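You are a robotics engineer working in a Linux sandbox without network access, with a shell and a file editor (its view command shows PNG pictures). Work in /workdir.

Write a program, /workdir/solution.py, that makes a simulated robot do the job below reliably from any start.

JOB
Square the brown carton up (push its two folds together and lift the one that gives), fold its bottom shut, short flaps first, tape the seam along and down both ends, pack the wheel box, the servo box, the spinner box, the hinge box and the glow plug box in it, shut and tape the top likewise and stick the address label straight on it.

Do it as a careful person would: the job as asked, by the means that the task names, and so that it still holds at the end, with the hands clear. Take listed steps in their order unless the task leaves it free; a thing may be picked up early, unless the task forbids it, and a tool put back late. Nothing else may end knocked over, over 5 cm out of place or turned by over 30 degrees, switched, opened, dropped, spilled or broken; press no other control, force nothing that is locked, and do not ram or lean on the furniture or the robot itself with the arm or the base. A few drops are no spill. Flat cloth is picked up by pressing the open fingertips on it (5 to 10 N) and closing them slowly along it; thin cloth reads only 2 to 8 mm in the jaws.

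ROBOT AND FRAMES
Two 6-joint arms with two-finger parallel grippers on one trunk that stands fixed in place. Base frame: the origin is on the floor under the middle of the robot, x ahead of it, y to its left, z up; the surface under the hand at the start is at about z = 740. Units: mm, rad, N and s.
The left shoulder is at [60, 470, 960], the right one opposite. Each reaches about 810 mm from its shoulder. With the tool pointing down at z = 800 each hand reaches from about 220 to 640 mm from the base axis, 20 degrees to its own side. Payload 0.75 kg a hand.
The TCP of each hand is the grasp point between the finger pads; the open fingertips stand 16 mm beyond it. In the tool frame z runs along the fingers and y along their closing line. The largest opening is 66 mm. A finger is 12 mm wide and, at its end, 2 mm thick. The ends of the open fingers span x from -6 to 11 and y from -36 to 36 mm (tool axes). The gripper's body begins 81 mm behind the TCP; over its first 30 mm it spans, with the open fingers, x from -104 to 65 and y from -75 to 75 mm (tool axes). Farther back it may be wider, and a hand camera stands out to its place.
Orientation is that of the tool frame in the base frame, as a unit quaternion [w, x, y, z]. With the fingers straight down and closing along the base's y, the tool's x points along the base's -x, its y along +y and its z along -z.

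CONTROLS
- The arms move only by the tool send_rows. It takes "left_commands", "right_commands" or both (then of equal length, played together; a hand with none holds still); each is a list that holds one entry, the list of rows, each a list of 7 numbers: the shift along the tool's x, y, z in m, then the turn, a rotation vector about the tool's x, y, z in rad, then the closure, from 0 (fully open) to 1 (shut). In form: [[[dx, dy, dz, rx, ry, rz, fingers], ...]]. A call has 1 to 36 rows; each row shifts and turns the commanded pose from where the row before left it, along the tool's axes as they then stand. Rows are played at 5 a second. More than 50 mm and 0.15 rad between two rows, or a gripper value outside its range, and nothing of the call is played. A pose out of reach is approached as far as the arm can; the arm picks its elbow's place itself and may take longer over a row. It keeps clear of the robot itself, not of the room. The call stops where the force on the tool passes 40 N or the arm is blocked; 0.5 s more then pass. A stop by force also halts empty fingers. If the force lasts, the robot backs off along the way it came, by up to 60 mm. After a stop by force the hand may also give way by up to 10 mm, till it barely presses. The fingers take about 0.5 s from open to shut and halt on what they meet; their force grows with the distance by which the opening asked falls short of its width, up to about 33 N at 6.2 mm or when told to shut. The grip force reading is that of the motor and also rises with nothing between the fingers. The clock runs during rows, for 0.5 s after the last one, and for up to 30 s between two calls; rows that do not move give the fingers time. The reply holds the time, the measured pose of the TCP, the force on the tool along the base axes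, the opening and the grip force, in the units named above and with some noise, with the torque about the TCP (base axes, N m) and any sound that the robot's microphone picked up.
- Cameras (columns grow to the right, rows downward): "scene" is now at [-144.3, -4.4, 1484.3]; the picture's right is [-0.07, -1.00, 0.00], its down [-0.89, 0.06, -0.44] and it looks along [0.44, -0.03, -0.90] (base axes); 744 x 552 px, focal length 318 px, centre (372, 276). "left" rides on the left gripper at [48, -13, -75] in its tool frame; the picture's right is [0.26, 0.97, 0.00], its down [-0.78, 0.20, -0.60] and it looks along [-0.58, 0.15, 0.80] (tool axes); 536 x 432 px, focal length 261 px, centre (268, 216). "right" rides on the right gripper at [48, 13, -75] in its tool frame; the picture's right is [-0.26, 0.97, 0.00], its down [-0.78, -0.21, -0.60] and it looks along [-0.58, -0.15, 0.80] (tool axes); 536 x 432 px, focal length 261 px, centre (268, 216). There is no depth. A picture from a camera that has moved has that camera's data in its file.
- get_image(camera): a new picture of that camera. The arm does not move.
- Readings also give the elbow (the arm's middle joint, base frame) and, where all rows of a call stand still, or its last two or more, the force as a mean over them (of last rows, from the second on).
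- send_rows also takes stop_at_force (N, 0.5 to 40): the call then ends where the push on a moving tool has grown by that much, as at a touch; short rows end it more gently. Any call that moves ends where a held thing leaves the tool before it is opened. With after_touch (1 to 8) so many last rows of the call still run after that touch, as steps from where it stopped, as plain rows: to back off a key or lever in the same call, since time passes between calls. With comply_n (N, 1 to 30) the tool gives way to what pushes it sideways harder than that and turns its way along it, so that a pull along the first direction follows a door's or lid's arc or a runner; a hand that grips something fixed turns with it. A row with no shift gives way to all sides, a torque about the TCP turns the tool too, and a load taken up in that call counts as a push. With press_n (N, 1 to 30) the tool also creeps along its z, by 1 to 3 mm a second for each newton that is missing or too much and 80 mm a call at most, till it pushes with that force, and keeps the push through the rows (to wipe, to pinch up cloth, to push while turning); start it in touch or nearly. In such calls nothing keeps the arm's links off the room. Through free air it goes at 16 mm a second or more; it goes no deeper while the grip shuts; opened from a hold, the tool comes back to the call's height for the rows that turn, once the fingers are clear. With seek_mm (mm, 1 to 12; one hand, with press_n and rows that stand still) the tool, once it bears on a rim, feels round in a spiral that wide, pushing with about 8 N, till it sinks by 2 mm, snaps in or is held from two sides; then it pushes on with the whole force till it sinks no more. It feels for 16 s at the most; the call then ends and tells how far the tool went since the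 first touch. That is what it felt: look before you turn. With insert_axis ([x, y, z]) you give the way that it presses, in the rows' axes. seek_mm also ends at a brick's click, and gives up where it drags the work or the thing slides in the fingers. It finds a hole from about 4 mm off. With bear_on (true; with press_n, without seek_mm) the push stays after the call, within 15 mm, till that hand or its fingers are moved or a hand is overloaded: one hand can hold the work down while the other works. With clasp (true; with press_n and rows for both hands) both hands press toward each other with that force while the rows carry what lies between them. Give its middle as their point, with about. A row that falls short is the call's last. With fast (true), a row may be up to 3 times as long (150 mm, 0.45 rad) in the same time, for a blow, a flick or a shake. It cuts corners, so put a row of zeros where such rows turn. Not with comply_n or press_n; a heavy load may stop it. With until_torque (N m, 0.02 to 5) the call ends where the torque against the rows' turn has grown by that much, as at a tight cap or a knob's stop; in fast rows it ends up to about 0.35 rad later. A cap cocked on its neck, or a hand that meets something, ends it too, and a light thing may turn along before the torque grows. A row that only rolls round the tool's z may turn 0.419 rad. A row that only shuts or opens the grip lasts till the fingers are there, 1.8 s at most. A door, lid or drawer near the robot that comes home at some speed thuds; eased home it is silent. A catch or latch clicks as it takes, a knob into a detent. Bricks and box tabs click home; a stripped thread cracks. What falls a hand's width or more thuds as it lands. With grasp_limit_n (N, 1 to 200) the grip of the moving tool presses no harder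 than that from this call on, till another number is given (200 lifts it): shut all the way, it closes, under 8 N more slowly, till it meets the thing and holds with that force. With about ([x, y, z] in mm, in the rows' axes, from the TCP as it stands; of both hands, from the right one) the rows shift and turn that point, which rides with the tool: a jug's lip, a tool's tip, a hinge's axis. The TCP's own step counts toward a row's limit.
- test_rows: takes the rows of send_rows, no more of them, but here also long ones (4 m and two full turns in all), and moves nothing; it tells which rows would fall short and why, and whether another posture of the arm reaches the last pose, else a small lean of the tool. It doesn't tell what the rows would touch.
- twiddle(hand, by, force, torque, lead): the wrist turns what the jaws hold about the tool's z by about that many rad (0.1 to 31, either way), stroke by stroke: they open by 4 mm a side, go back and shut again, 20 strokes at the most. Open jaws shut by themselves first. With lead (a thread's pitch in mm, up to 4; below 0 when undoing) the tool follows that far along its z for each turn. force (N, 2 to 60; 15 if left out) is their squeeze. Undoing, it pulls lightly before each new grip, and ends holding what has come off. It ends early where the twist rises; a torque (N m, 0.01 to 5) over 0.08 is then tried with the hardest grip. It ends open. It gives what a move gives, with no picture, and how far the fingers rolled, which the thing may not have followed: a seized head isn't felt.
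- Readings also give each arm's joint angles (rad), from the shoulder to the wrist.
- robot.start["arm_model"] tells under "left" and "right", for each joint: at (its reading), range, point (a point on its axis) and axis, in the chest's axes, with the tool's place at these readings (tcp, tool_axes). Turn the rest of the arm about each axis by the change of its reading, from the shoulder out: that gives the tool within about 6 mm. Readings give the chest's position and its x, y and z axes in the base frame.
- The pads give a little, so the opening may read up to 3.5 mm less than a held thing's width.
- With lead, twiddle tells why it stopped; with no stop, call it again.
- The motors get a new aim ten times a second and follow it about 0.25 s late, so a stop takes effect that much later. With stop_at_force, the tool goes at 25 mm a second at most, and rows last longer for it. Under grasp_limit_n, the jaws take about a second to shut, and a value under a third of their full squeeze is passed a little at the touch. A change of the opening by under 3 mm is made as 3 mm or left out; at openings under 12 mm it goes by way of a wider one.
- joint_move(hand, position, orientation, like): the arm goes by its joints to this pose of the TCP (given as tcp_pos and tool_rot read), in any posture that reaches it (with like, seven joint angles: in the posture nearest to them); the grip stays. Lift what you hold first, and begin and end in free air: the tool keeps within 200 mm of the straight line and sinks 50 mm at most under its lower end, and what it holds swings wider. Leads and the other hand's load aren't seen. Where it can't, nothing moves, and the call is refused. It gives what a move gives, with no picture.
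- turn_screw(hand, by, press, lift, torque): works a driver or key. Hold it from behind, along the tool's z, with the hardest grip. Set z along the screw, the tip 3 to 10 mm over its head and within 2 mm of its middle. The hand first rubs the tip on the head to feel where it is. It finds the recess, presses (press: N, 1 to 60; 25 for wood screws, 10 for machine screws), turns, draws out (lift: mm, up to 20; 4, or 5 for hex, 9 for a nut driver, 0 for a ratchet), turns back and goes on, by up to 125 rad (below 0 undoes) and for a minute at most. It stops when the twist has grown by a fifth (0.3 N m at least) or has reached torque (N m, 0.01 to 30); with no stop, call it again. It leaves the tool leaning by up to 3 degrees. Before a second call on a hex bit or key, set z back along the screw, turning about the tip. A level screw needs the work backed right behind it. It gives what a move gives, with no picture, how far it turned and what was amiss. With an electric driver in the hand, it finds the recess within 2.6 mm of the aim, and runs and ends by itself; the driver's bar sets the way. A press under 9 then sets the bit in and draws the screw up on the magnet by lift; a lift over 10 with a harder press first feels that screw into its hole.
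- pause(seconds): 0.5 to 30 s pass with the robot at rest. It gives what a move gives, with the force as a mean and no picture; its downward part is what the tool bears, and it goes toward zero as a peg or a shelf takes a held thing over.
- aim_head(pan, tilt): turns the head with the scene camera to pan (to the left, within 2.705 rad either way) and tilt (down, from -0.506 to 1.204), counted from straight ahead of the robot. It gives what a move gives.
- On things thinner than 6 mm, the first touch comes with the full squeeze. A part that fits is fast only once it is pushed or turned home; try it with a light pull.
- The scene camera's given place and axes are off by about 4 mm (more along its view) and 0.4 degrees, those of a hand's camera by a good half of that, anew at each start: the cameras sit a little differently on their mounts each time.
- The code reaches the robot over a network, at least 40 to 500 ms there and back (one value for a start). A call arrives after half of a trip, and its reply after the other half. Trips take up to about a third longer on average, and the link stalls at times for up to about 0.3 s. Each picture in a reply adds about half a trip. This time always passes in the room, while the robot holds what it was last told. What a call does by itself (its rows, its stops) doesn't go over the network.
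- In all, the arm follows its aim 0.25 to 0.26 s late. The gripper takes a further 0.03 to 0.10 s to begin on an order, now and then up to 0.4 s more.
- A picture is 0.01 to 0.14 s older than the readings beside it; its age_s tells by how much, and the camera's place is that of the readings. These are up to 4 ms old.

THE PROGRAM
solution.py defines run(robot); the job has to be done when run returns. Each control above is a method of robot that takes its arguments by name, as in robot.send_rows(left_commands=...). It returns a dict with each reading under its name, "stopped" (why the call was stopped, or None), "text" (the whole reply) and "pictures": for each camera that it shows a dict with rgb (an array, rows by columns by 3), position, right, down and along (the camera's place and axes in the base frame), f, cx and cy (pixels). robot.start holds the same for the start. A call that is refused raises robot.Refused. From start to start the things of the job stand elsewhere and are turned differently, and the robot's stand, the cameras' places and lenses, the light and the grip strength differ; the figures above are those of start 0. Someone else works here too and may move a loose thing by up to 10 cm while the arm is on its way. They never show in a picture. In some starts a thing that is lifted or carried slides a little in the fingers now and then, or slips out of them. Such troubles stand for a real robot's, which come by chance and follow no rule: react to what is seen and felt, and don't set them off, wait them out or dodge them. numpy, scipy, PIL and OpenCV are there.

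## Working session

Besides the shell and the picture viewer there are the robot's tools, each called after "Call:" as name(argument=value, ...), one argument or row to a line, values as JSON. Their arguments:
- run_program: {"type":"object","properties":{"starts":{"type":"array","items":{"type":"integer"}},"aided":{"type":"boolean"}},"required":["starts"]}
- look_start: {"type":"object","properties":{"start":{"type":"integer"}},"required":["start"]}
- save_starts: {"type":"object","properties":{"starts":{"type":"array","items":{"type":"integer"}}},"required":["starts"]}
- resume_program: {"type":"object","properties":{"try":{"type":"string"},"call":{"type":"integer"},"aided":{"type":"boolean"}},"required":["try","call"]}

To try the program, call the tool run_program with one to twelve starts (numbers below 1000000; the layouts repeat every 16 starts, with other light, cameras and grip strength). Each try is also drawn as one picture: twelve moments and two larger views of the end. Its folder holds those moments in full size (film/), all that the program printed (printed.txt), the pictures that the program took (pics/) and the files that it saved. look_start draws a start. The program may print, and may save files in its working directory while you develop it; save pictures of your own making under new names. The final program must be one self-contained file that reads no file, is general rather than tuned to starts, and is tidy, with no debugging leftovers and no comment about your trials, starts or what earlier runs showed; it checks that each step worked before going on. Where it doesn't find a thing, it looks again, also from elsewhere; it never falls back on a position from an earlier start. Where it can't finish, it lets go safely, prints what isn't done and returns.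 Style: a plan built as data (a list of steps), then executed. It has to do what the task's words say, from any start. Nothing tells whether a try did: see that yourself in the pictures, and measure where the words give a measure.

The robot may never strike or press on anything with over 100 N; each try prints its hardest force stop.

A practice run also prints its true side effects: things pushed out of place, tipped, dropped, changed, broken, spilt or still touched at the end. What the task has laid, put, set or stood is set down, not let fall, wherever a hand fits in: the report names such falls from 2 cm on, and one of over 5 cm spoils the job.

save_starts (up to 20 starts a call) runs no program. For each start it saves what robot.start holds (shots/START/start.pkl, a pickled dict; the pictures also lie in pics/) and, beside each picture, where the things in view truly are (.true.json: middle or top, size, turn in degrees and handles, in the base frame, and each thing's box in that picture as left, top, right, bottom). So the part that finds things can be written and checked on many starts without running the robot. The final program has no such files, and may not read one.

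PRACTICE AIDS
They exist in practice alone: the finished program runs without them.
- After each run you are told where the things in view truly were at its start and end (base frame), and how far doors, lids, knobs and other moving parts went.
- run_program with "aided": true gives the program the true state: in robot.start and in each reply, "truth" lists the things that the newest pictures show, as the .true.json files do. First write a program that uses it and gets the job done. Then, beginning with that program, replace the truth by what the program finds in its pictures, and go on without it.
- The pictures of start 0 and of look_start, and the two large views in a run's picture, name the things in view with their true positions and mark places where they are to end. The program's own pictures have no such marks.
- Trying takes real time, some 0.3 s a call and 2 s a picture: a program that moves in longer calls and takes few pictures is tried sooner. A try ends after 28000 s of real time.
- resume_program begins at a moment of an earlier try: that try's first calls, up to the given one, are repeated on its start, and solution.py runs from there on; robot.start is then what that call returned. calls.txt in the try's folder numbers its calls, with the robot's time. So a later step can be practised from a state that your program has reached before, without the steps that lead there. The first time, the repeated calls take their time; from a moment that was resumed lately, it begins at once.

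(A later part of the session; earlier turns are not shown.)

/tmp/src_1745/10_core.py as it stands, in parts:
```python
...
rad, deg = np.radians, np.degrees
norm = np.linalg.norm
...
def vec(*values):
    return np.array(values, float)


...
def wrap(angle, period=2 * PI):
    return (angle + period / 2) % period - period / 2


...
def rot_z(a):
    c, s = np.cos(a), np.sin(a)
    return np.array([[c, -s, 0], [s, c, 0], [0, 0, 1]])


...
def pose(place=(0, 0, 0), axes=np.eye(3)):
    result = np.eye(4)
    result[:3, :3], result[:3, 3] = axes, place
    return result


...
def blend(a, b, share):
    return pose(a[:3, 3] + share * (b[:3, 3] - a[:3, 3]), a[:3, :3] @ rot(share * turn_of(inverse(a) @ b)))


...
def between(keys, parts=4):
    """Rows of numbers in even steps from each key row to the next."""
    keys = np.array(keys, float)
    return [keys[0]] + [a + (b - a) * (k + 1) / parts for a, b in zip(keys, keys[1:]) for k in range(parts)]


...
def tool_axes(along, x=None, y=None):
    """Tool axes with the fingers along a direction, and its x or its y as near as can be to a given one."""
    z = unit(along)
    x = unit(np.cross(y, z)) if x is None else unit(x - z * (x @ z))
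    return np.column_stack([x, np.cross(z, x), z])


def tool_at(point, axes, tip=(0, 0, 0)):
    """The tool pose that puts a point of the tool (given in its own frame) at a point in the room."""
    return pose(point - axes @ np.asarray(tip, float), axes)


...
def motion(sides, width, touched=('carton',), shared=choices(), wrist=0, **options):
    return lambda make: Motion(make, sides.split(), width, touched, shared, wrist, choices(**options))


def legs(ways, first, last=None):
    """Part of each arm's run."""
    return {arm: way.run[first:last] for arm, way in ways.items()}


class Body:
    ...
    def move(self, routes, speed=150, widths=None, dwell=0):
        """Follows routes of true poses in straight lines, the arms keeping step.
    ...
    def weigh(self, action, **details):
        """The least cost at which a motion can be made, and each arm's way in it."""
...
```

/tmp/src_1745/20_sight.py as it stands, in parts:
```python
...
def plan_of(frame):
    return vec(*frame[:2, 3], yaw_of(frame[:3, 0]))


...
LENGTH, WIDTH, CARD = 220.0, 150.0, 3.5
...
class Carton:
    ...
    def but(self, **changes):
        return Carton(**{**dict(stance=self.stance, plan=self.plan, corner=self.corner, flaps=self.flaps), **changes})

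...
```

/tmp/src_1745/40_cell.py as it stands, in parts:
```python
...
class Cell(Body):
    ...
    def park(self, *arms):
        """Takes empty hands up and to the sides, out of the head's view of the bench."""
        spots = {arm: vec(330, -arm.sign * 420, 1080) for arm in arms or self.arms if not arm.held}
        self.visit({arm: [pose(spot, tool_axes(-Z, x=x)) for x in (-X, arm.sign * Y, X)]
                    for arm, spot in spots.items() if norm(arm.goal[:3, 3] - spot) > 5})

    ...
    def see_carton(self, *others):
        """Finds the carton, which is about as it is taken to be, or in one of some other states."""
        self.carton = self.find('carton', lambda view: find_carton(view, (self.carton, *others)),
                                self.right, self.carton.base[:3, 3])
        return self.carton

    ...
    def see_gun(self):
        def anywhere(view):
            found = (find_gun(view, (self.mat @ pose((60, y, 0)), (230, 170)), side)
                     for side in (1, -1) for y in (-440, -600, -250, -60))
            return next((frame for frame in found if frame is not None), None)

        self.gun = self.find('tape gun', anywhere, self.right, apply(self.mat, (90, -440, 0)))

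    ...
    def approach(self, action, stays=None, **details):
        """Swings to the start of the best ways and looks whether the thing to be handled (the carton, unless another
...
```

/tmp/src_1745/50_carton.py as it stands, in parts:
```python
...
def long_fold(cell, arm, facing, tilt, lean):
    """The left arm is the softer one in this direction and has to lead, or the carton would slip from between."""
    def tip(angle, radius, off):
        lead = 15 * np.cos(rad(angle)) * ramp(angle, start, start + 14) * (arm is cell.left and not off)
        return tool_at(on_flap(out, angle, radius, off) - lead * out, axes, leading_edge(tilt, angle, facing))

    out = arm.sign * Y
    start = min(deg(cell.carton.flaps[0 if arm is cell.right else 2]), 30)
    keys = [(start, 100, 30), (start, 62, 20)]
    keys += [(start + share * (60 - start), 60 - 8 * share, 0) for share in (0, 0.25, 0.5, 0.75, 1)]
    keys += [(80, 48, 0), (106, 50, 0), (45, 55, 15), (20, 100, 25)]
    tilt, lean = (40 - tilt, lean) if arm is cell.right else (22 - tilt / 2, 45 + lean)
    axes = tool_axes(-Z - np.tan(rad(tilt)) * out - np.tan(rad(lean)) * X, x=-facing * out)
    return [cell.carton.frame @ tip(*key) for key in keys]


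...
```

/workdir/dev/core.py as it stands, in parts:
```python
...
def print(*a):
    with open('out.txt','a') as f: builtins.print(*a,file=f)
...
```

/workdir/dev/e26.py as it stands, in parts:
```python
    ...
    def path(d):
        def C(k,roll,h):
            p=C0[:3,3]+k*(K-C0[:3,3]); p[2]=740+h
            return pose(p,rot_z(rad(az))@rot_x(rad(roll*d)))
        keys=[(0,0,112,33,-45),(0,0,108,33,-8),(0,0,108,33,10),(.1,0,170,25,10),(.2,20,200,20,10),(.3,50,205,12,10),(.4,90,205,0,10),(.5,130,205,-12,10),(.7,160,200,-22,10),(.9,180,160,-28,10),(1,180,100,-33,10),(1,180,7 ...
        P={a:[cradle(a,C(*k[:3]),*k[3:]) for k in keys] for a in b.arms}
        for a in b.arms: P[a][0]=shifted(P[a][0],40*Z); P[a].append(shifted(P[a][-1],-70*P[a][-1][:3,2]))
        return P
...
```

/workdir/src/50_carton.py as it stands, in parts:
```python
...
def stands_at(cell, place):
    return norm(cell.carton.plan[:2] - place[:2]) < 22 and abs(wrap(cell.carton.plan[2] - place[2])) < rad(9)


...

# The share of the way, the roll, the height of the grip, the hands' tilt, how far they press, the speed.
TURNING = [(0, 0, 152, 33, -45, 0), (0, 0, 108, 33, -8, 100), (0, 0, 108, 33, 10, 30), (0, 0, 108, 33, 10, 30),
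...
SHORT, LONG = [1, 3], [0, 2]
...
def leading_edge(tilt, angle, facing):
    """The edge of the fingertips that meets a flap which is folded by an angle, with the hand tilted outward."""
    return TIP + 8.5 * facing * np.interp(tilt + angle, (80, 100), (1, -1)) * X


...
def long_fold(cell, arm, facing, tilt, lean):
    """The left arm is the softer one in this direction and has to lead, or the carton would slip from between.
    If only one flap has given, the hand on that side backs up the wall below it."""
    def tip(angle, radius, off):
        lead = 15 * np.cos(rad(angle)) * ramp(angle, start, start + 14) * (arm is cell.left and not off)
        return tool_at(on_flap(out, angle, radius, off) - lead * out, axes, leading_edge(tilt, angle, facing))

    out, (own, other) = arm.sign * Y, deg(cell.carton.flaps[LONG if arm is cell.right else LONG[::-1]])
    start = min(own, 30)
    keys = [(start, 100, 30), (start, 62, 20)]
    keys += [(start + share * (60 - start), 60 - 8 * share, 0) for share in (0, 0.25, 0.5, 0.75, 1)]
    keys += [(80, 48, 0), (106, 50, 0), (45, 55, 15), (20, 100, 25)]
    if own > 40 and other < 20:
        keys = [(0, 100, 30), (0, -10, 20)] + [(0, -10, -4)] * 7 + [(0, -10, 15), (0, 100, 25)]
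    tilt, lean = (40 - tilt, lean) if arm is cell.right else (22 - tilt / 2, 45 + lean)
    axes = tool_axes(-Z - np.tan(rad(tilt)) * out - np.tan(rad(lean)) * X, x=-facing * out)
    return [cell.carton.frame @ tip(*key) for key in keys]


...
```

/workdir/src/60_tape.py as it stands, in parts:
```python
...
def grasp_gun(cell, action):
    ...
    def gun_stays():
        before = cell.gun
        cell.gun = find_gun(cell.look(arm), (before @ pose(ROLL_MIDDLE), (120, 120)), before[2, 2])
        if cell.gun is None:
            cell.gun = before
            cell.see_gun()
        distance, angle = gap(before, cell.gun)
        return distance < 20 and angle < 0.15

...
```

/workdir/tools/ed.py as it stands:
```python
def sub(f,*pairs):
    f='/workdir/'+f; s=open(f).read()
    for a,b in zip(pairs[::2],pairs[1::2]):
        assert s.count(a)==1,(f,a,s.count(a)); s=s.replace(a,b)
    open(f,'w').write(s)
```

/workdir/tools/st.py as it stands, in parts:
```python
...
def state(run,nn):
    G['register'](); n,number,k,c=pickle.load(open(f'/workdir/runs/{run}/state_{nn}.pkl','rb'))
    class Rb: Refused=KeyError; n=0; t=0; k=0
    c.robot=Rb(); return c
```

```bash
cd /workdir; grep -n "touched\|LONG_HINGE *=\|LONG_HINGE,\|^LENGTH\|^WIDTH" src/*.py; sed -n '/def obstacles/,/def swing/p' src/10_core.py; sed -n '/^def motion/,/^class/p' src/10_core.py | head -60; sed -n '/^class Carton/,/def fitted/p' src/*.py
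```

```text
src/10_core.py:329:Motion = namedtuple('Motion', 'make sides width touched shared wrist options')
src/10_core.py:335:def motion(sides, width, touched=('carton',), shared=choices(), wrist=0, **options):
src/10_core.py:336:    return lambda make: Motion(make, sides.split(), width, touched, shared, wrist, choices(**options))
src/10_core.py:358:    def obstacles(self, *touched):
src/10_core.py:360:        return {name: box for name, box in self.surroundings().items() if name not in touched}
src/10_core.py:511:        best, obstacles = None, self.obstacles(*action.touched)
src/10_core.py:531:            ways, others = {}, [self.other(arms[0]).aim] if len(arms) == 1 and 'other arm' not in action.touched else ()
src/20_sight.py:230:LENGTH, WIDTH, CARD = 220.0, 150.0, 3.5
src/20_sight.py:231:LONG_HINGE, SHORT_HINGE, FLAP = 51.0, 47.0, 75.0
src/40_cell.py:154:        raise Trouble(f'the {action.touched[0]} keeps turning up elsewhere')
src/70_boxes.py:64:    return action._replace(width=cell.boxes[name][1][1] + 16, touched=(name,))
    def obstacles(self, *touched):
        """Everything known that the hands have to keep clear of, as boxes by name."""
        return {name: box for name, box in self.surroundings().items() if name not in touched}

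    def other(self, arm):
        return self.left if arm is self.right else self.right

    def call(self, control, **arguments):
        try:
            reply = getattr(self.robot, control)(**arguments)
        except self.robot.Refused as refusal:
            raise Refusal(f'{control} was refused: {refusal}')
        self.heard = reply.get('heard') or ''
        if 'left_tcp_pos' in reply:
            for arm in self.arms:
                arm.take(reply)
        return reply

    def wait(self, seconds):
        self.call('pause', seconds=seconds)

    def go_by_joints(self, arm, q):
        target = arm.ideal(q)
        x, y, z, w = Rotation.from_matrix(target[:3, :3]).as_quat().tolist()
        reply = self.call('joint_move', hand=arm.side, position=target[:3, 3].tolist(), orientation=[w, x, y, z],
                          like=np.insert(q, 2, 0).tolist())
        arm.restart()
        self.trail = []
        if reply['stopped']:
            raise Trouble(f"the {arm.side} arm was stopped: {reply['stopped']}")
        arm.commanded = target

    def anchor(self, arm):
        """Makes the commanded pose known again, with the hand in free air."""
        self.go_by_joints(arm, arm.joints - vec(0, 0.015, 0.005, 0, 0, 0))

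    def play(self, tracks, widths=None):
        """Plays joint tracks, one entry a row."""
        count = max(len(track) for track in tracks.values())
        tracks = {arm: list(track) + [track[-1]] * (count - len(track)) for arm, track in tracks.items()}
        poses, closures, strides, before = {}, {}, [], {arm: (arm.aim, arm.closure) for arm in self.arms}
        for arm, track in tracks.items():
            strides.append(np.abs(np.diff(track, axis=0, prepend=[arm.aim])).max(1))
            poses[arm] = [arm.commanded] + [arm.ideal(arm.command_for(q)) for q in track]
            width = (widths or {}).get(arm)
            closures[arm] = ([arm.closure] * count if width is None else
                             [closure_for(w) for w in np.broadcast_to(width, count)])
        trail = [before] + [{**before, **{arm: (tracks[arm][i], closures[arm][i]) for arm in tracks}}
                            for i in range(count)]
        rows = {arm: [] for arm in tracks}
        for i in range(count):
            steps = [gap(p[i], p[i + 1]) for p in poses.values()]
            parts = int(max(*(max(d / 49, a / 0.147) for d, a in steps), np.max(strides, 0)[i] / 0.28)) + 1
            for arm, p in poses.items():
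                for k in range(parts):
                    step = inverse(blend(p[i], p[i + 1], k / parts)) @ blend(p[i], p[i + 1], (k + 1) / parts)
                    rows[arm].append([*(step[:3, 3] / 1000).tolist(), *turn_of(step).tolist(), closures[arm][i]])
        for first in range(0, len(rows[arm]), ROWS_PER_CALL):
            commands = {arm.side + '_commands': [rows[arm][first:first + ROWS_PER_CALL]] for arm in tracks}
            reply = self.call('send_rows', **commands)
            for arm in tracks:
                arm.closure = commands[arm.side + '_commands'][0][-1][6]
            stop = reply['stopped'] or next((key for key in reply if 'out of reach' in key), None)
            if stop:
                for arm in tracks:
                    arm.restart()
                reached = np.argmin([sum(norm(row[arm][0] - arm.joints) for arm in tracks) for row in trail])
                self.trail += trail[:reached + 1]
                if 'left the tool' not in stop:
                    raise Mishap(f'a move was cut short: {stop}')
                (self.left if 'left hand' in stop else self.right).hold(None)
                raise Slip(f'a move was cut short: {stop}')
        self.trail += trail
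        for arm in tracks:
            arm.commanded = poses[arm][-1]

    def retrace(self):
        """Undoes what the hands, fingers and all, have done since they were last in free air."""
        trail = self.trail[::-1]
        for arm in self.arms:
            self.anchor(arm)
        if trail:
            self.play({arm: [row[arm][0] for row in trail] for arm in self.arms},
                      {arm: [FULL_OPENING * (1 - row[arm][1]) for row in trail] for arm in self.arms})
        for arm in self.arms:
            if arm.closure < 1:
                arm.hold(None)

    def withdraw(self):
        """Opens empty hands a little and draws them straight back; then takes both up, as far as there is room."""
        for arm in self.arms:
            self.anchor(arm)
        self.grip({arm: max(arm.width, 20) for arm in self.arms if not arm.held})
        for arm in self.arms:
            for length, height in product([0] if arm.held else (60, 30, 0), (400, 280, 200, 120)):
                back = shifted(arm.goal, -length * arm.goal[:3, 2])
                route = [back, shifted(back, max(0, BENCH + height - back[2, 3]) * Z)]
                track = arm.follow(route)
                if track and min(self.gaps(arm, np.array(track), None, self.obstacles('carton'), ()).values()) > -12:
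                    self.move({arm: route}, speed=100)
                    break

    def move(self, routes, speed=150, widths=None, dwell=0):
        """Follows routes of true poses in straight lines, the arms keeping step.
        The speed, and a hand's width, is one number or one for each pose of the route."""
        routes = {arm: [arm.goal] + (route if isinstance(route, list) else [route]) for arm, route in routes.items()}
        poses, done = {arm: [] for arm in routes}, []
        count = max(len(route) for route in routes.values()) - 1
        for i, pace in enumerate(np.broadcast_to(speed, count)):
            ends = {arm: (route[min(i, len(route) - 1)], route[min(i + 1, len(route) - 1)])
                    for arm, route in routes.items()}
            time = max(max(d / pace, a / 0.65) for d, a in (gap(*leg) for leg in ends.values()))
            shares = np.linspace(0, 1, max(1, int(np.ceil(time / ROW_TIME - 0.05))) + 1)[1:]
            done += list(i + shares)
            for arm, leg in ends.items():
                poses[arm] += [blend(*leg, share) for share in shares]
        tracks = {arm: arm.follow(poses[arm]) for arm in routes}
        for arm, track in tracks.items():
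            if track is None:
                raise Mishap(f'the {arm.side} arm cannot reach {routes[arm][-1][:3, 3].round()}')
        widths = {arm: np.interp(done + done[-1:] * dwell, 1 + np.arange(np.size(w)), np.ravel(w))
                  for arm, w in (widths or {}).items()}
        self.play({arm: track + [track[-1]] * dwell for arm, track in tracks.items()}, widths)

    def grip(self, widths, rows=4):
        self.play({arm: [arm.aim] * rows for arm in widths}, widths)

    def settle(self, *arms, within=1.2, tries=2):
        """Works off what is left between where the hands are and where they are meant to be."""
        for _ in range(tries):
            off = [arm for arm in arms if gap(arm.at, arm.goal)[0] > within]
            if not off:
                return
            for arm in off:
                miss = arm.joints - arm.aim
                moved = np.abs(miss) > 0.0012
                same_way = moved & (np.sign(-miss) == np.sign(arm.lean))
                arm.trim = np.clip(arm.trim + np.where(same_way, miss, 0), -0.06, 0.06)
                arm.lean = np.where(moved, np.sign(-miss), arm.lean)
            self.play({arm: [arm.aim] * 2 for arm in off})

    def gaps(self, arm, track, width, obstacles, others):
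        """How near an arm's track comes to each obstacle, and to the other arm on its track."""
        centres, radii = arm.balls(track, width)
        gaps = {name: (box_distance(*box, centres) - radii).min() for name, box in obstacles.items()}
        if len(others):
            far_centres, far_radii = self.other(arm).balls(np.array(others), width)
            spans = norm(centres[::3, :, None] - far_centres[::3, None], axis=-1) - radii[:, None] - far_radii
            gaps['other arm'] = spans.min()
        return gaps

    def best_way(self, arm, action, others=(), **details):
        """Of the runs that a motion's options give, the one that suits the arm best and leaves it most room."""
        best, obstacles = None, self.obstacles(*action.touched)
        for handicap, option in action.options:
            if best and handicap + 1 > best.cost:
                break
            option = {**option, **details}
            run = action.make(self, arm, **option)
            for awkwardness, track in arm.ways(run):
                gaps = vec(*self.gaps(arm, track, action.width, obstacles, others).values())
                cost = handicap + awkwardness + 0.4 * np.maximum(0, 12 - gaps).sum()
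                if gaps.min() > -12 and action.wrist * track[0, 4] >= 0 and (best is None or cost < best.cost):
                    best = Way(option, run, track, cost)
        return best

    def weigh(self, action, **details):
        """The least cost at which a motion can be made, and each arm's way in it."""
        arms = [getattr(self, side) for side in action.sides]
        least, best = np.inf, None
        for handicap, common in action.shared:
            if handicap + 2 > least:
                break
            ways, others = {}, [self.other(arms[0]).aim] if len(arms) == 1 and 'other arm' not in action.touched else ()
            for arm in arms:
                way = self.best_way(arm, action, others, **common, **details)
                if not way:
                    break
                ways[arm], others = way, way.track
            cost = handicap + sum(way.cost for way in ways.values())
            if len(ways) == len(arms) and cost < least:
                least, best = cost, ways
        return least, best

    def choose(self, action, **details):
        ways = self.weigh(action, **details)[1]
        if not ways:
            raise Trouble(f'no way is found for the {action.make.__name__.replace("_", " ")}')
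        return ways

    def supposing(self, **changes):
        """A copy to plan with, in which some things are otherwise."""
        supposed = copy(self)
        vars(supposed).update(changes)
        return supposed

    def visit(self, targets, widths=None):
        """Swings each hand that can get there to the best of some poses. Returns the arms that went."""
        ways = {arm: self.best_way(arm, motion(arm.side, None, (), target=poses)(lambda *_, target: [target]))
                for arm, poses in targets.items()}
        ways = {arm: way for arm, way in ways.items() if way}
        if ways:
            self.trail = []
            self.swing(ways, widths)
        return list(ways)

    def pinch(self, name, widths, tolerance):
        """Shuts hands on a thing, of which each is to find a known width between its fingers."""
        self.grip(dict.fromkeys(widths, 0))
        if any(abs(arm.width - width) > tolerance for arm, width in widths.items()):
            raise Mishap(f'the fingers have missed the {name}')

    def make_sure_of(self, arm):
        """Checks, in free air, that a hand still has what it took."""
        name = arm.held
        if arm.width < arm.girth - 6:
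            arm.hold(None)
            raise Trouble(f'the {name} has slipped out of the fingers')

    def put_back(self, arm):
        """Sets down what a hand holds where it was taken from."""
        route, ways = arm.way_back, arm.ways(arm.way_back)
        if not ways:
            raise Trouble(f'no way is found to put the {arm.held} back')
        cost, track = min(ways, key=lambda way: way[0])
        self.trail, arm.trim = [], np.zeros(6)
        self.swing({arm: Way(None, route, track, cost)})
        self.move({arm: route[1:-1]}, speed=np.linspace(160, 90, len(route) - 2), dwell=1)
        self.grip({arm: arm.girth + 18})
        arm.hold(None)
        self.move({arm: route[-1]})

    def detour(self, arm, end, others):
        """A short, smooth curve of joint vectors to the end that keeps clear of everything known."""
        boxes = [*self.obstacles().values(), block((-500, -1500, 0), (1300, 1500, BENCH + 55))]
        far_centres, far_radii = self.other(arm).balls(np.array(others))
        far = cKDTree(far_centres.reshape(-1, 3))

        def clearance(q):
            centres, radii = arm.balls(q)
            spans, which = far.query(centres, distance_upper_bound=150)
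            gaps = [spans - np.take(far_radii, which, mode='wrap')] + [box_distance(*box, centres) for box in boxes]
            return np.stack([(each - radii).min(-1) for each in gaps], -1)

        s = np.linspace(0, 1, 33)[:, None]
        straight = arm.aim + s * (end - arm.aim)
        bumps = np.hstack([3 * s * (1 - s) ** 2, 3 * s ** 2 * (1 - s)])
        first, last = clearance(straight[[0, -1]])
        rise = min(150, 0.5 * norm(arm.balls(end)[0] - arm.balls(arm.aim)[0], axis=1).mean())
        wanted = np.minimum(MARGIN, np.minimum(first + rise * s, last + rise * (1 - s)))

        def judge(bends):
            curves = straight + bumps @ bends
            short = np.maximum(0, wanted - clearance(curves)).max(-1)
            beyond = np.maximum(0, np.maximum(JOINT_LOW + 0.02 - curves, curves - JOINT_HIGH + 0.02))
            length = norm(np.diff(curves, axis=1) * (2, 2, 1.5, 1, 1, 1), axis=2).sum(1)
            return length + 0.04 * short.sum(1) + 0.1 * short.max(1) + 50 * beyond.sum((1, 2)), short.max(1)

        dice = np.random.default_rng(0)
        best = np.zeros((2, 6))
        for spread in (0.3, 0.7, 1.2):
            if judge(best[None])[1][0] < 6:
                return straight + bumps @ best
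            middle, scatter = np.tile(vec(0, -0.3, -0.1, 0, 0, 0), (2, 1)), np.full((2, 6), spread)
            for _ in range(8):
                bends = np.concatenate([[best], middle + scatter * dice.normal(size=(31, 2, 6))])
                elite = bends[np.argsort(judge(bends)[0])[:6]]
                best, middle, scatter = elite[0], elite.mean(0), 0.5 * scatter + 0.5 * elite.std(0)
        if judge(best[None])[1][0] > MARGIN - 6:
            raise Trouble(f'the {arm.side} arm finds no free way to {arm.true(end)[:3, 3].round()}')
        return straight + bumps @ best

    def pass_straight_wrist(self, arm, track, first, last, widths):
        """Rows cannot lead a wrist through its straight position, so the robot's joint move does that stretch of a
        track or, if it refuses, the whole. Returns the rest of the track."""
        self.play({arm: track[:first + 1]}, widths)
        try:
            self.go_by_joints(arm, track[last])
            return track[last:]
        except Refusal:
            self.play({arm: track[first::-1]})
            self.go_by_joints(arm, track[-1])
            return track[-1:]

    def swing(self, ways, widths=None, speed=240, turning=0.7):
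def motion(sides, width, touched=('carton',), shared=choices(), wrist=0, **options):
    return lambda make: Motion(make, sides.split(), width, touched, shared, wrist, choices(**options))


def legs(ways, first, last=None):
    """Part of each arm's run."""
    return {arm: way.run[first:last] for arm, way in ways.items()}


class Body:
class Carton:
    """A state of the carton: its stance ('lying', 'bottom up' or 'upright'), its place (x, y, yaw), the angle at its
    corners, and how far the flaps at its upper end are folded inward."""

    def __init__(self, stance, plan, corner=PI / 2, flaps=(0, 0, 0, 0)):
        self.stance, self.plan, self.corner, self.flaps = stance, vec(*plan), corner, vec(*flaps)
        self.base = on_bench(*plan)
        height = LONG_HINGE + (1 if stance == 'upright' else FLAP)
        self.frame = lying(*plan, corner) if stance == 'lying' else shifted(self.base, height * Z)
        self.solids = carton_shape(corner, flaps, [PI / 2 if stance == 'upright' else 0] * 4)
        self.shape = apply(self.frame, self.solids)
        self.support = 0

    def but(self, **changes):
        return Carton(**{**dict(stance=self.stance, plan=self.plan, corner=self.corner, flaps=self.flaps), **changes})

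    @property
    def bounds(self):
        return block(self.solids.min((0, 1)), self.solids.max((0, 1)), self.frame)

    def fitted(self, view):
```

```bash
cd /workdir; cp /tmp/src_1745/50_carton.py src/; python3 - <<'E'
exec(open('/workdir/tools/ed.py').read())
sub('src/50_carton.py',
'''    """The left arm is the softer one in this direction and has to lead, or the carton would slip from between."""
''','''    """The left arm is the softer one in this direction and has to lead, or the carton would slip from between.
    If only one flap has given, the hand on that side backs up the wall below it."""
''',
'''    out = arm.sign * Y
    start = min(deg(cell.carton.flaps[0 if arm is cell.right else 2]), 30)
''','''    out, (own, other) = arm.sign * Y, deg(cell.carton.flaps[LONG if arm is cell.right else LONG[::-1]])
    start = min(own, 30)
''',
'''    tilt, lean = (40 - tilt, lean) if arm is cell.right''',
'''    if own > other + 25 and other < 20:
        keys = [(0, 100, 30), (0, -10, 20)] + [(0, -10, -4)] * 7 + [(0, -10, 15), (0, 100, 25)]
    tilt, lean = (40 - tilt, lean) if arm is cell.right''',
'''# The share of the way, the roll,''','''def pushed(carton, arm, offset, travel):
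    """The standing carton after an arm's push on the long wall on its side, some way from the middle."""
    share = -arm.sign * travel / (offset ** 2 + 100 ** 2)
    slide = rot_z(offset * share / 2) @ (100 ** 2 * share * Y)
    return carton.but(plan=plan_of(carton.base @ pose(slide, rot_z(offset * share))))


@motion('left', 0, facing=(1, -1), tilt=(50, 42), lean=(0, 20, -20, 35))
def push_on_the_wall(cell, arm, offset, travel, facing, tilt, lean):
    out, first, last = arm.sign * Y, cell.carton.frame, pushed(cell.carton, arm, offset, travel).frame
    axes = tool_axes(-Z - np.tan(rad(tilt)) * out - np.tan(rad(lean)) * X, x=-facing * out)
    return [blend(first, last, share) @ tool_at(vec(offset, 0, z) + (WIDTH / 2 + CARD + off) * out, axes,
                                                leading_edge(tilt, 0, facing))
            for share, off, z in ((0, 50, 30), (0, 15, -35), (0, 0, -35), (0.5, 0, -35), (1, 0, -35), (1, 35, 0))]


def push_back(cell):
    """Brings the carton back for taping if it has slid away bottom up, with no flap left to hold it by."""
    def miss(carton):
        off = carton.plan - cell.taping_place
        return np.hypot(norm(off[:2]), 110 * wrap(off[2]))

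    for _ in range(3):
        cell.park()
        if cell.see_carton().stance != 'bottom up' or stands_at(cell, cell.taping_place):
            return
        pushes = sorted(product(cell.arms, range(-75, 76, 25), range(20, 141, 20)),
                        key=lambda push: miss(pushed(cell.carton, *push)))
        for arm, offset, travel in pushes[:12]:
            action, after = push_on_the_wall._replace(sides=[arm.side]), pushed(cell.carton, arm, offset, travel)
            if miss(after) < miss(cell.carton) - 10 and cell.weigh(action, offset=offset, travel=travel)[1]:
                cell.move(legs(cell.approach(action, offset=offset, travel=travel), 1), speed=[100, 50, 50, 50, 100])
                cell.carton = after
                break


# The share of the way, the roll,''')
sub('src/60_tape.py','''    cell.see_gun()
    if cell.gun[2, 2] < 0 or not''','''    if not stands_at(cell, cell.taping_place) and not cell.weigh(work_with_the_gun)[1]:
        push_back(cell)
    cell.see_gun()
    if cell.gun[2, 2] < 0 or not''')
E
cat > /tmp/t3.py <<'E'
import sys,time; sys.path.insert(0,'/workdir/tools')
from st import *
c=state('126_start182','07')
globals().update(G)
print(c.carton.plan, deg(c.carton.flaps), c.taping_place, plan_of(c.mat))
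def miss(carton):
    off = carton.plan - c.taping_place
    return np.hypot(norm(off[:2]), 110 * wrap(off[2]))
for p in ((442,9,168),(420,-30,155),(460,30,185),(340,-150,120),(400,-60,150),(430,0,140)):
    c.carton=c.carton.but(plan=vec(p[0],p[1],rad(p[2])),flaps=rad(np.array([52,90,52,90.])))
    print(p)
    for _ in range(3):
        if stands_at(c,c.taping_place): break
        pushes = sorted(product(c.arms, range(-75, 76, 25), range(20, 141, 20)), key=lambda push: miss(pushed(c.carton, *push)))
        for k,(arm, offset, travel) in enumerate(pushes[:12]):
            action, after = push_on_the_wall._replace(sides=[arm.side]), pushed(c.carton, arm, offset, travel)
            w=c.weigh(action, offset=offset, travel=travel)
            if miss(after) < miss(c.carton) - 10 and w[1]:
                c.carton=after; print('  ',k,arm.side,offset,travel,round(w[0],1),w[1][arm].option,after.plan[:2],deg(after.plan[2]), c.weigh(work_with_the_gun)[0]); break
        else: print('   none')
E
python3 /tmp/t3.py; grep -n "def plan_of" -A4 src/10_core.py; grep -n "def find_carton" -A25 src/*.py
```

```text
[380.8 -89.    2.6] [47.9 98.8 54.4 91.2] [385.7 -92.    2.4] [ 470.7 -187.9   -0. ]
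(442, 9, 168)
   0 left -50 140 10.0 {'facing': 1, 'tilt': 42, 'lean': 35, 'offset': -50, 'travel': 140} [389.3 -89.9] 135.9143634726739 17.056661362631665
(420, -30, 155)
   0 left -25 80 3.9 {'facing': 1, 'tilt': 42, 'lean': 20, 'offset': -25, 'travel': 80} [381.9 -94.9] 144.2149120916551 14.626918066035998
(460, 30, 185)
   0 left -50 140 7.0 {'facing': 1, 'tilt': 50, 'lean': 35, 'offset': -50, 'travel': 140} [438.5 -79.9] 152.9143634726739 19.876900188298055
   3 left -50 40 10.6 {'facing': 1, 'tilt': 42, 'lean': 35, 'offset': -50, 'travel': 40} [ 421.7 -107.2] 143.7470387505807 15.949613969002325
   none
(340, -150, 120)
   0 right -50 100 9.4 {'facing': -1, 'tilt': 42, 'lean': 20, 'offset': -50, 'travel': 100} [400. -97.] 142.91831180523292 14.680646908288434
(400, -60, 150)
   0 left -50 40 5.5 {'facing': 1, 'tilt': 42, 'lean': 35, 'offset': -50, 'travel': 40} [381.8 -86.3] 140.83267527790682 14.638859496421064
(430, 0, 140)
   0 left 0 100 3.3 {'facing': 1, 'tilt': 50, 'lean': 20, 'offset': 0, 'travel': 100} [365.7 -76.6] 140.0 15.804625636437809
   none
   none
src/20_sight.py:303:def find_carton(view, likely):
src/20_sight.py-304-    """The carton's state in a picture, given the states that it is likely to be in, or None."""
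src/20_sight.py-305-    found = max((guess.fitted(view) for guess in likely), key=lambda state: state.support)
src/20_sight.py-306-    if found.support < 0.75:
src/20_sight.py-307-        found = max([found] + [guess.sought(view) for guess in likely], key=lambda state: state.support)
src/20_sight.py-308-    return found if found.support > 0.6 else None
src/20_sight.py-309-
src/20_sight.py-310-
src/20_sight.py-311-# ---------------------------------------------------------------- the mat, by which all cameras are calibrated
src/20_sight.py-312-
src/20_sight.py-313-MAT_HALF, LINE_HALF = vec(142, 207, 0), vec(140.7, 205.7, 0)
src/20_sight.py-314-MAT = cuboid(-MAT_HALF, MAT_HALF)[None]
src/20_sight.py-315-LINE = np.vstack([grid((-1, 1), np.linspace(-0.96, 0.96, 44)), grid(np.linspace(-0.95, 0.95, 30), (-1, 1))])
src/20_sight.py-316-ARM_ERRORS = np.r_[0.02, 0.015, 0.015, 0.05, 0.04, 0.04, [4] * 3, [0.004] * 3, [2] * 3, [0.003] * 3]
src/20_sight.py-317-HEAD_ERRORS = vec(4, 4, 7, 0.006, 0.006, 0.006)
src/20_sight.py-318-
src/20_sight.py-319-
src/20_sight.py-320-def bluish(view):
src/20_sight.py-321-    return view.tint(215, 40, 0.1, 0.3)
src/20_sight.py-322-
src/20_sight.py-323-
src/20_sight.py-324-def white_line(view, points, reach):
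src/20_sight.py-325-    """A marker that finds the mat's white line near the points where it is expected."""
src/20_sight.py-326-    inward = -np.trunc(LINE) @ rot_z(yaw_of(points[1] - points[0]) - PI / 2).T
src/20_sight.py-327-    pixels = view.project(points)
src/20_sight.py-328-    runs = view.project(points + np.cross(inward, Z)) - pixels
```

```bash
cd /workdir; python3 - <<'E'
s=open('src/50_carton.py').read()
a=s.index('def push_back(cell):'); b=s.index('# The share of the way, the roll,')
s=s[:a]+'''def needed_push(cell):
    """The push within reach that takes the carton nearest to its taping place, or None if none is of use."""
    def miss(carton):
        off = carton.plan - cell.taping_place
        return np.hypot(norm(off[:2]), 110 * wrap(off[2]))

    pushes = product(cell.arms, range(-75, 76, 25), range(20, 101, 20))
    for arm, offset, travel in sorted(pushes, key=lambda push: miss(pushed(cell.carton, *push)))[:12]:
        if (miss(pushed(cell.carton, arm, offset, travel)) < miss(cell.carton) - 10
                and cell.weigh(push_on_the_wall._replace(sides=[arm.side]), offset=offset, travel=travel)[1]):
            return arm, offset, travel
    return None


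def push_back(cell):
    """Brings the carton back for taping if it has slid away bottom up, with no flap left to hold it by."""
    for _ in range(4):
        push = cell.carton.stance == 'bottom up' and not stands_at(cell, cell.taping_place) and needed_push(cell)
        if not push:
            return
        arm, offset, travel = push
        ways = cell.approach(push_on_the_wall._replace(sides=[arm.side]), offset=offset, travel=travel)
        cell.move(legs(ways, 1), speed=[100, 50, 50, 50, 100])
        cell.carton = pushed(cell.carton, *push)
        cell.park()
        cell.see_carton()


'''+s[b:]
open('src/50_carton.py','w').write(s)
E
awk 'length>120{print FILENAME": "FNR}' src/*.py; cat > /tmp/t3.py <<'E'
import sys,time; sys.path.insert(0,'/workdir/tools')
from st import *
c=state('126_start182','07')
globals().update(G)
for p in ((442,9,168),(460,30,185),(340,-150,120)):
    c.carton=c.carton.but(plan=vec(p[0],p[1],rad(p[2])),flaps=rad(np.array([52,90,52,90.])))
    for _ in range(4):
        push=not stands_at(c,c.taping_place) and needed_push(c)
        if not push: break
        c.carton=pushed(c.carton,*push); print(p,push[0].side,push[1:],c.carton.plan[:2],deg(c.carton.plan[2]))
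E
python3 /tmp/t3.py; python3 tools/build.py last=11
```

```text
(442, 9, 168) left (-50, 100) [410.2 -64.4] 145.08168819476708
(442, 9, 168) left (-25, 40) [387.2 -94.2] 139.68914424059463
(460, 30, 185) left (-50, 100) [451.  -49.5] 162.08168819476708
(460, 30, 185) left (-50, 80) [ 421.9 -106.5] 143.74703875058074
(340, -150, 120) right (-50, 100) [400. -97.] 142.91831180523292
```

Call:
run_program(
  starts=[214,206],
)

```text
start 214: the program ran to its end; ended at 382 s after 182 calls; force stops 0; side effects: none; picture: runs/134_start214/film.png
truly, at the start (base frame, mm): brown carton middle [406.0, -128.0, 742.0], turned -71.0 degrees; wheel box middle [417.0, 308.0, 753.0], turned -128.0 degrees; brown carton inside top [364.0, -142.0, 818.0], turned -71.0 degrees; servo box middle [466.0, 155.0, 755.0], turned -146.0 degrees; spinner box middle [543.0, 48.0, 760.0], turned -139.0 degrees; hinge box middle [659.0, 113.0, 750.0], turned 92.0 degrees; glow plug box middle [432.0, 55.0, 751.0], turned 72.0 degrees; address label middle [646.0, -467.0, 815.0], turned -93.0 degrees; brown carton left bottom flap middle [314.0, -123.0, 748.0], turned to 0.0 degrees (shut 90.0, open 0.0); brown carton front bottom flap middle [322.0, -157.0, 742.0], turned to 0.0 degrees (shut 90.0, open 0.0); brown carton left wall middle [394.0, -95.0, 748.0], turned to 2.0 degrees (shut 90.0, open 0.0); brown carton back bottom flap middle [372.0, -298.0, 751.0], turned to 0.0 degrees (shut 90.0, open 0.0); brown carton back wall middle [456.0, -269.0, 751.0], turned to 178.0 degrees (shut 90.0, open 0.0); brown carton left top flap middle [475.0, -66.0, 748.0], turned to 0.0 degrees (shut 90.0, open 0.0); brown carton front top flap middle [490.0,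 -98.0, 742.0], turned to 0.0 degrees (shut 90.0, open 0.0); brown carton back top flap middle [539.0, -240.0, 751.0], turned to 0.0 degrees (shut 90.0, open 0.0)
truly, at the end (base frame, mm): brown carton middle [355.0, -147.0, 866.0], turned -32.0 degrees; wheel box middle [417.0, 308.0, 753.0], turned -128.0 degrees; brown carton inside top [396.0, -82.0, 911.0], turned -32.0 degrees; servo box middle [338.0, 233.0, 755.0], turned -148.0 degrees; spinner box middle [563.0, 182.0, 760.0], turned -123.0 degrees; hinge box middle [565.0, 353.0, 750.0], turned 109.0 degrees; glow plug box middle [339.0, 364.0, 751.0], turned 100.0 degrees; address label middle [646.0, -467.0, 815.0], turned -93.0 degrees; brown carton right wall middle [493.0, -142.0, 866.0], turned to 87.7 degrees (shut 90.0, open 0.0); brown carton right bottom flap middle [462.0, -121.0, 911.0], turned to 93.1 degrees (shut 90.0, open 0.0); carton leaflet middle [677.0, -165.0, 885.0], turned -90.0 degrees; brown carton right top flap middle [493.0, -143.0, 782.0], turned to -0.0 degrees (shut 90.0, open 0.0); brown carton front bottom flap middle [375.0, -115.0, 917.0], turned to 90.3 degrees (shut 90.0, open 0.0); brown carton back bottom flap middle [421.0, -52.0, 917.0], turned to 90.4 degrees (shut 90.0, open 0.0); brown carton back wall middle [441.0, -20.0, 866.0], turned to 92.3 degrees (shut 90.0, open 0.0); brown carton front top flap middle [355.0, -147.0, 778.0], turned to 0.5 degrees (shut 90.0, open 0.0)
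truly, parts that move: brown carton left bottom flap turns from 90 (shut) to 0 (open) degrees: 0 at the start, 0 to 154.8 on the way, 92.3 at the end; brown carton front bottom flap turns from 90 (shut) to 0 (open) degrees: 0 at the start, -0.4 to 90.4 on the way, 90.3 at the end; brown carton left wall turns from 90 (shut) to 0 (open) degrees: 2 at the start, 2 to 135 on the way, 87.7 at the end; brown carton back bottom flap turns from 90 (shut) to 0 (open) degrees: 0 at the start, -5.3 to 90.4 on the way, 90.4 at the end; brown carton back wall turns from 90 (shut) to 0 (open) degrees: 178 at the start, 45 to 178 on the way, 92.3 at the end; brown carton left top flap turns from 90 (shut) to 0 (open) degrees: 0 at the start, 0 to 0 on the way, -0 at the end; brown carton front top flap turns from 90 (shut) to 0 (open) degrees: 0 at the start, -0.1 to 1.9 on the way, 0.5 at the end; brown carton back top flap turns from 90 (shut) to 0 (open) degrees: 0 at the start, 0 to 11.9 on the way, 0.8 at the end

start 206: the program ran to its end; ended at 323 s after 147 calls; force stops 0; side effects: none; picture: runs/134_start206/film.png
truly, at the start (base frame, mm): brown carton middle [450.0, 114.0, 742.0], turned -76.0 degrees; wheel box middle [656.0, 260.0, 753.0], turned -4.0 degrees; brown carton inside top [406.0, 103.0, 818.0], turned -76.0 degrees; servo box middle [417.0, 490.0, 755.0], turned -84.0 degrees; spinner box middle [635.0, 359.0, 760.0], turned -164.0 degrees; hinge box middle [527.0, 392.0, 750.0], turned 118.0 degrees; glow plug box middle [485.0, 292.0, 751.0], turned -8.0 degrees; address label middle [654.0, -303.0, 815.0], turned -93.0 degrees; brown carton back bottom flap middle [400.0, -54.0, 751.0], turned to 0.0 degrees (shut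 90.0, open 0.0); brown carton front bottom flap middle [363.0, 92.0, 742.0], turned to 0.0 degrees (shut 90.0, open 0.0); brown carton left bottom flap middle [359.0, 127.0, 748.0], turned to 0.0 degrees (shut 90.0, open 0.0); brown carton left wall middle [441.0, 148.0, 748.0], turned to 2.0 degrees (shut 90.0, open 0.0); brown carton back wall middle [486.0, -32.0, 751.0], turned to 178.0 degrees (shut 90.0, open 0.0); brown carton left top flap middle [523.0, 168.0, 748.0], turned to 0.0 degrees (shut 90.0, open 0.0); brown carton front top flap middle [536.0, 135.0, 742.0], turned to 0.0 degrees (shut 90.0, open 0.0); brown carton back top flap middle [572.0, -10.0, 751.0], turned to 0.0 degrees (shut 90.0, open 0.0)
truly, at the end (base frame, mm): brown carton middle [390.0, -151.0, 866.0], turned -33.0 degrees; wheel box middle [656.0, 260.0, 753.0], turned -4.0 degrees; brown carton inside top [432.0, -87.0, 911.0], turned -33.0 degrees; servo box middle [417.0, 490.0, 755.0], turned -84.0 degrees; spinner box middle [635.0, 359.0, 760.0], turned -164.0 degrees; hinge box middle [527.0, 392.0, 750.0], turned 118.0 degrees; glow plug box middle [485.0, 292.0, 751.0], turned -8.0 degrees; address label middle [654.0, -303.0, 815.0], turned -93.0 degrees; brown carton right wall middle [528.0, -149.0, 866.0], turned to 88.2 degrees (shut 90.0, open 0.0); brown carton right bottom flap middle [496.0, -127.0, 911.0], turned to 92.9 degrees (shut 90.0, open 0.0); brown carton right top flap middle [527.0, -149.0, 782.0], turned to -0.0 degrees (shut 90.0, open 0.0); brown carton front bottom flap middle [411.0, -119.0, 917.0], turned to 90.4 degrees (shut 90.0, open 0.0); brown carton back bottom flap middle [457.0, -57.0, 917.0], turned to 90.4 degrees (shut 90.0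, open 0.0); label feeder middle [680.0, -304.0, 777.0], turned -93.0 degrees; brown carton back wall middle [477.0, -24.0, 866.0], turned to 91.8 degrees (shut 90.0, open 0.0); brown carton front top flap middle [390.0, -151.0, 778.0], turned to 0.5 degrees (shut 90.0, open 0.0)
truly, parts that move: brown carton back bottom flap turns from 90 (shut) to 0 (open) degrees: 0 at the start, -5.5 to 90.5 on the way, 90.4 at the end; brown carton front bottom flap turns from 90 (shut) to 0 (open) degrees: 0 at the start, 0 to 90.5 on the way, 90.4 at the end; brown carton left bottom flap turns from 90 (shut) to 0 (open) degrees: 0 at the start, 0 to 156.5 on the way, 93.7 at the end; brown carton left wall turns from 90 (shut) to 0 (open) degrees: 2 at the start, 2 to 135 on the way, 88.2 at the end; brown carton back wall turns from 90 (shut) to 0 (open) degrees: 178 at the start, 45 to 178 on the way, 91.8 at the end; brown carton left top flap turns from 90 (shut) to 0 (open) degrees: 0 at the start, 0 to 0 on the way, 0 at the end; brown carton front top flap turns from 90 (shut) to 0 (open) degrees: 0 at the start, 0 to 1.8 on the way, 0.5 at the end; brown carton back top flap turns from 90 (shut) to 0 (open) degrees: 0 at the start, 0 to 9.2 on the way, 0.8 at the end
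```

```bash
cd /workdir; cat runs/134_start214/out.txt | cut -c1-200 | tail -60; echo ======; cat runs/134_start206/out.txt | cut -c1-200 | tail -40
```

```text
    m 134  274s r[ 494 -668  830] e[ 1.7 -0.4 -2.2] 0.2 F[-1  1 -3] w50.4 g0
    m 135  275s r[ 494 -668  830] e[ 1.7  0.1 -2. ] 0.4 F[ 4 -2 -5] w50.4 g0
    m 136  277s r[ 500 -660  770] e[ 3.3  0.  -0.6] 0.2 F[-5  3  4] w50.4 g0
    m 137  278s r[ 500 -660  770] e[ 5.3  0.2 -0.2] 0.9 F[-5  3  4] w23.4 g28
    m 139  290s r[ 556 -185 1143] e[  0.6   4.5 -10.1] 1.4 F[-12  -4 -10] w21.9 g22
    look v042s 140 
   gun (array([-1.8,  5.6, -0.9]), array([-0. , -2.1,  0. ]))
== 8 tape the bottom (call 140, 290s, cpu 27)
   way hold_on_both_flaps l {'tilt': 50, 'facing': 1} cost 1.7 slack 0.70 q5 0.49 q3 1.46 {}
    m 141  292s l[ 384  -95 1090] e[-2.2  1.7  7.3] 1.0 F[ 4 -4  1] w65.7 g0
    m 143  296s l[342 -44 994] e[ 0.6 -0.6 -1.9] 0.3 F[ 4 -8 -1] w65.7 g0
    look v043s 144 
    m 145  297s l[342 -44 994] e[-2.   0.6 -2.7] 0.6 F[ 3 -8  0] w65.7 g0
    m 146  298s l[342 -44 994] e[-0.8 -0.2  1.2] 0.7 F[ 0 -1 -3] w65.7 g0
    m 147  300s l[342 -44 908] e[ 1.6 -4.  19.9] 1.9 F[ 0 -3 14] w65.7 g0
    m 148  301s r[ 547 -188 1141] e[  2.2   6.  -12.5] 2.0 F[12  5  1] w21.9 g23
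    m 149  302s r[ 547 -188 1072] e[ 1.   4.  -9.5] 1.4 F[3 1 0] w21.9 g22
    m 150  304s r[ 547 -188 1072] e[  1.5   3.1 -12.8] 1.2 F[10  3 -2] w21.9 g23
    m 151  305s r[ 547 -188 1072] e[-0.3  0.8 -4.7] 0.5 F[10  4 -3] w21.9 g23
    m 152  306s r[ 525 -174 1063] e[ 0.9 -0.2  1.2] 0.4 F[ 8  4 -4] w21.9 g23
     TEXT 153 ['heard: rip']
    m 153  307s r[ 507 -161 1063] e[ 4.1 -8.4 -1.3] 2.0 F[13  1 -2] w21.9 g23
     TEXT 154 ['heard: rip, rip, rip']
    m 154  314s r[ 417  -97 1103] e[-1.4 -2.6 11. ] 1.6 F[7 5 4] w21.9 g23
    m 155  315s l[342 -24 968] e[ 0.2 -0.9 -0.5] 0.7 F[ 2 -6 -3] w65.7 g0
   way hold_beside_the_seam l {'lean': 0.6} cost 1.3 slack 0.65 q5 0.80 q3 1.37 {}
    m 156  317s l[ 399  -50 1018] e[0.7 0.2 1.4] 0.2 F[-4  6  2] w0.0 g22
    m 158  321s l[399  -7 980] e[ 1.9 -0.2 -2.2] 0.2 F[-6  6 -1] w0.0 g21
    m 159  323s l[399  -7 914] e[ 1.3 -1.4 13.2] 1.5 F[ 1  1 12] w0.0 g22
     TEXT 160 ['heard: rip, rip, rip, rip']
    m 161  333s r[ 144   96 1022] e[-0.7 -0.8 -8.1] 2.5 F[  3 -11  -4] w21.9 g22
    m 162  336s r[144 102 969] e[  0.2  -2.  -12.6] 2.5 F[-4 13 -7] w21.9 g23
    m 163  338s r[151  98 969] e[ -1.   -1.9 -10.8] 2.5 F[-4 10 -8] w21.9 g23
    m 164  338s r[154  96 969] e[ -4.2   0.1 -10.4] 2.5 F[-6 13 -7] w21.9 g22
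     TEXT 165 ['heard: rip']
    m 165  339s r[157  93 969] e[-7.   0.6 -8.9] 2.3 F[-7 16 -7] w21.9 g23
     TEXT 166 ['heard: rip, snap']
    m 166  347s r[ 208   52 1088] e[ -2.9  -0.3 -12.9] 2.0 F[ 0  0 -8] w21.9 g23
    m 167  348s l[399  -7 980] e[ 2.6  0.6 -3.6] 0.4 F[ 0  0 -3] w0.0 g21
    m 168  351s l[ 330  420 1080] e[-0.2 -0.2  0.2] 0.7 F[ 6 -2  2] w0.0 g22
    m 169  355s r[ 547 -188 1187] e[-4.2 -0.5 -1.5] 0.4 F[-10  -5 -11] w21.9 g23
    m 170  356s r[ 547 -188 1141] e[-1.8 -0.  -5.5] 0.7 F[12  6  0] w21.9 g23
    look v044s 171 
   carton bottom up [405. -82.] az 149 corner 86 [81. 91. 90. 96.] sup 0.83
    look v045s 172 
   tape [216 219 215 214 209 218 215 213 216 221 218 209 205 213 214]
== 9 put the tape gun back after the bottom (call 172, 356s, cpu 27)
    look v046s 173 
   gun (array([ 0.1, -0.6, -0.2]), array([ 0. ,  0.2, -0. ]))
    m 174  357s r[ 548 -188 1141] e[ -0.2  -2.6 -10.1] 1.5 F[-10  -4 -10] w21.9 g23
    m 176  369s r[ 501 -665  775] e[-2.7  0.4 -1.2] 0.7 F[ 3 -2  1] w21.9 g22
    m 177  370s r[ 501 -665  775] e[-2.8  0.5 -1.4] 0.5 F[ 1 -2  2] w41.7 g0
    m 178  371s r[ 495 -669  835] e[-0.6  0.5 -5.7] 0.2 F[ 6 -3 -4] w41.7 g0
    m 179  377s r[ 330 -420 1080] e[-0.6 -0.5  3.1] 0.6 F[ 0  0 -5] w41.7 g0
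    look v047s 180 
== 10 make sure of the bottom tape's hidden end (call 180, 377s, cpu 28)
    m 181  382s r[ 545 -209  944] e[ 2.  -3.2 -4.6] 0.4 F[-11  -5  -2] w65.7 g0
    look v048r 182 
   tape [144 139 131 134]
END 182 382s
======
    m 122  283s l[ 330  420 1080] e[ 0.6 -2.4  2.8] 0.9 F[ 5 -1  3] w0.0 g22
    m 123  287s r[ 578 -198 1185] e[-1.4 -0.8  1. ] 0.5 F[-11  -3 -10] w21.8 g28
    m 124  288s r[ 578 -198 1139] e[ 1.3  0.  -5.6] 0.7 F[12  5  0] w21.8 g27
    look v036s 125 
   carton bottom up [432. -89.] az 148 corner 86 [80. 90. 90. 95.] sup 0.79
    look v037s 126 
   tape [  0   0   0 217 215 215 216 213 215 215 216 212 204 204 208]
== 9 put the tape gun back after the bottom (call 126, 288s, cpu 20)
    look v038s 127 
   gun (array([-0.2, -1.9,  1.9]), array([ 0. , -0.2, -0. ]))
    m 128  291s r[ 580 -198 1139] e[ 1.5 -1.4 -8.9] 0.8 F[-10  -2  -7] w21.8 g27
     TEXT 129 ['stopped in row 35 (right hand): the held thing left the tool; the commanded pose is now the measured one']
  TROUBLE a move was cut short: stopped in row 35 (right hand): the held thing left the tool; the commanded pose is now the measured one
    m 129  298s r[ 523 -493  778] e[ -3.5 -51.  133.7] 64.2 F[ 3 -1  0] w0.0 g22
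    m 132  302s l[ 328  421 1082] e[-0.2 -0.2 -0.2] 0.1 F[ 1  0 -1] w20.1 g0 r[ 518 -543  911] e[ 0.3 -0.3  0.5] 0.2 F[-2  0  0] w20.1 g0
    m 133  304s l[ 327  420 1142] e[-0.  -0.5  1.2] 0.4 F[-4  1 -4] w20.1 g0
    m 134  305s r[ 536 -533 1020] e[-0.3 -0.1 -1.5] 0.3 F[-16   2  -5] w20.1 g0
    look v039s 135 
  CHECK FAILED put the tape gun back after the bottom
    look v040s 136 
  TROUBLE no way is found for the righting of the gun
    look v041s 137 
  CHECK FAILED put the tape gun back after the bottom
    look v042s 138 
  TROUBLE no way is found for the righting of the gun
    look v043s 139 
  CHECK FAILED put the tape gun back after the bottom
    look v044s 140 
  TROUBLE no way is found for the righting of the gun
    look v045s 141 
  CHECK FAILED put the tape gun back after the bottom
GAVE UP put the tape gun back after the bottom no way is found for the righting of the gun
    m 142  310s l[ 330  420 1080] e[-0.2 -1.1  3.5] 0.5 F[ 6 -2  3] w20.1 g0
    m 143  315s r[ 330 -420 1080] e[0.9 0.1 2. ] 0.3 F[6 1 3] w20.1 g0
== 10 make sure of the bottom tape's hidden end (call 143, 315s, cpu 21)
    m 144  319s r[ 658 -363 1165] e[-0.5  0.5 -1.6] 0.4 F[-8 -3  0] w65.7 g0
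    m 146  323s r[ 572 -215  946] e[-0.3 -1.5 -1.8] 0.5 F[-10  -2  -1] w65.7 g0
    look v046r 147 
   tape [142 144 145 151]
END 147 323s
```

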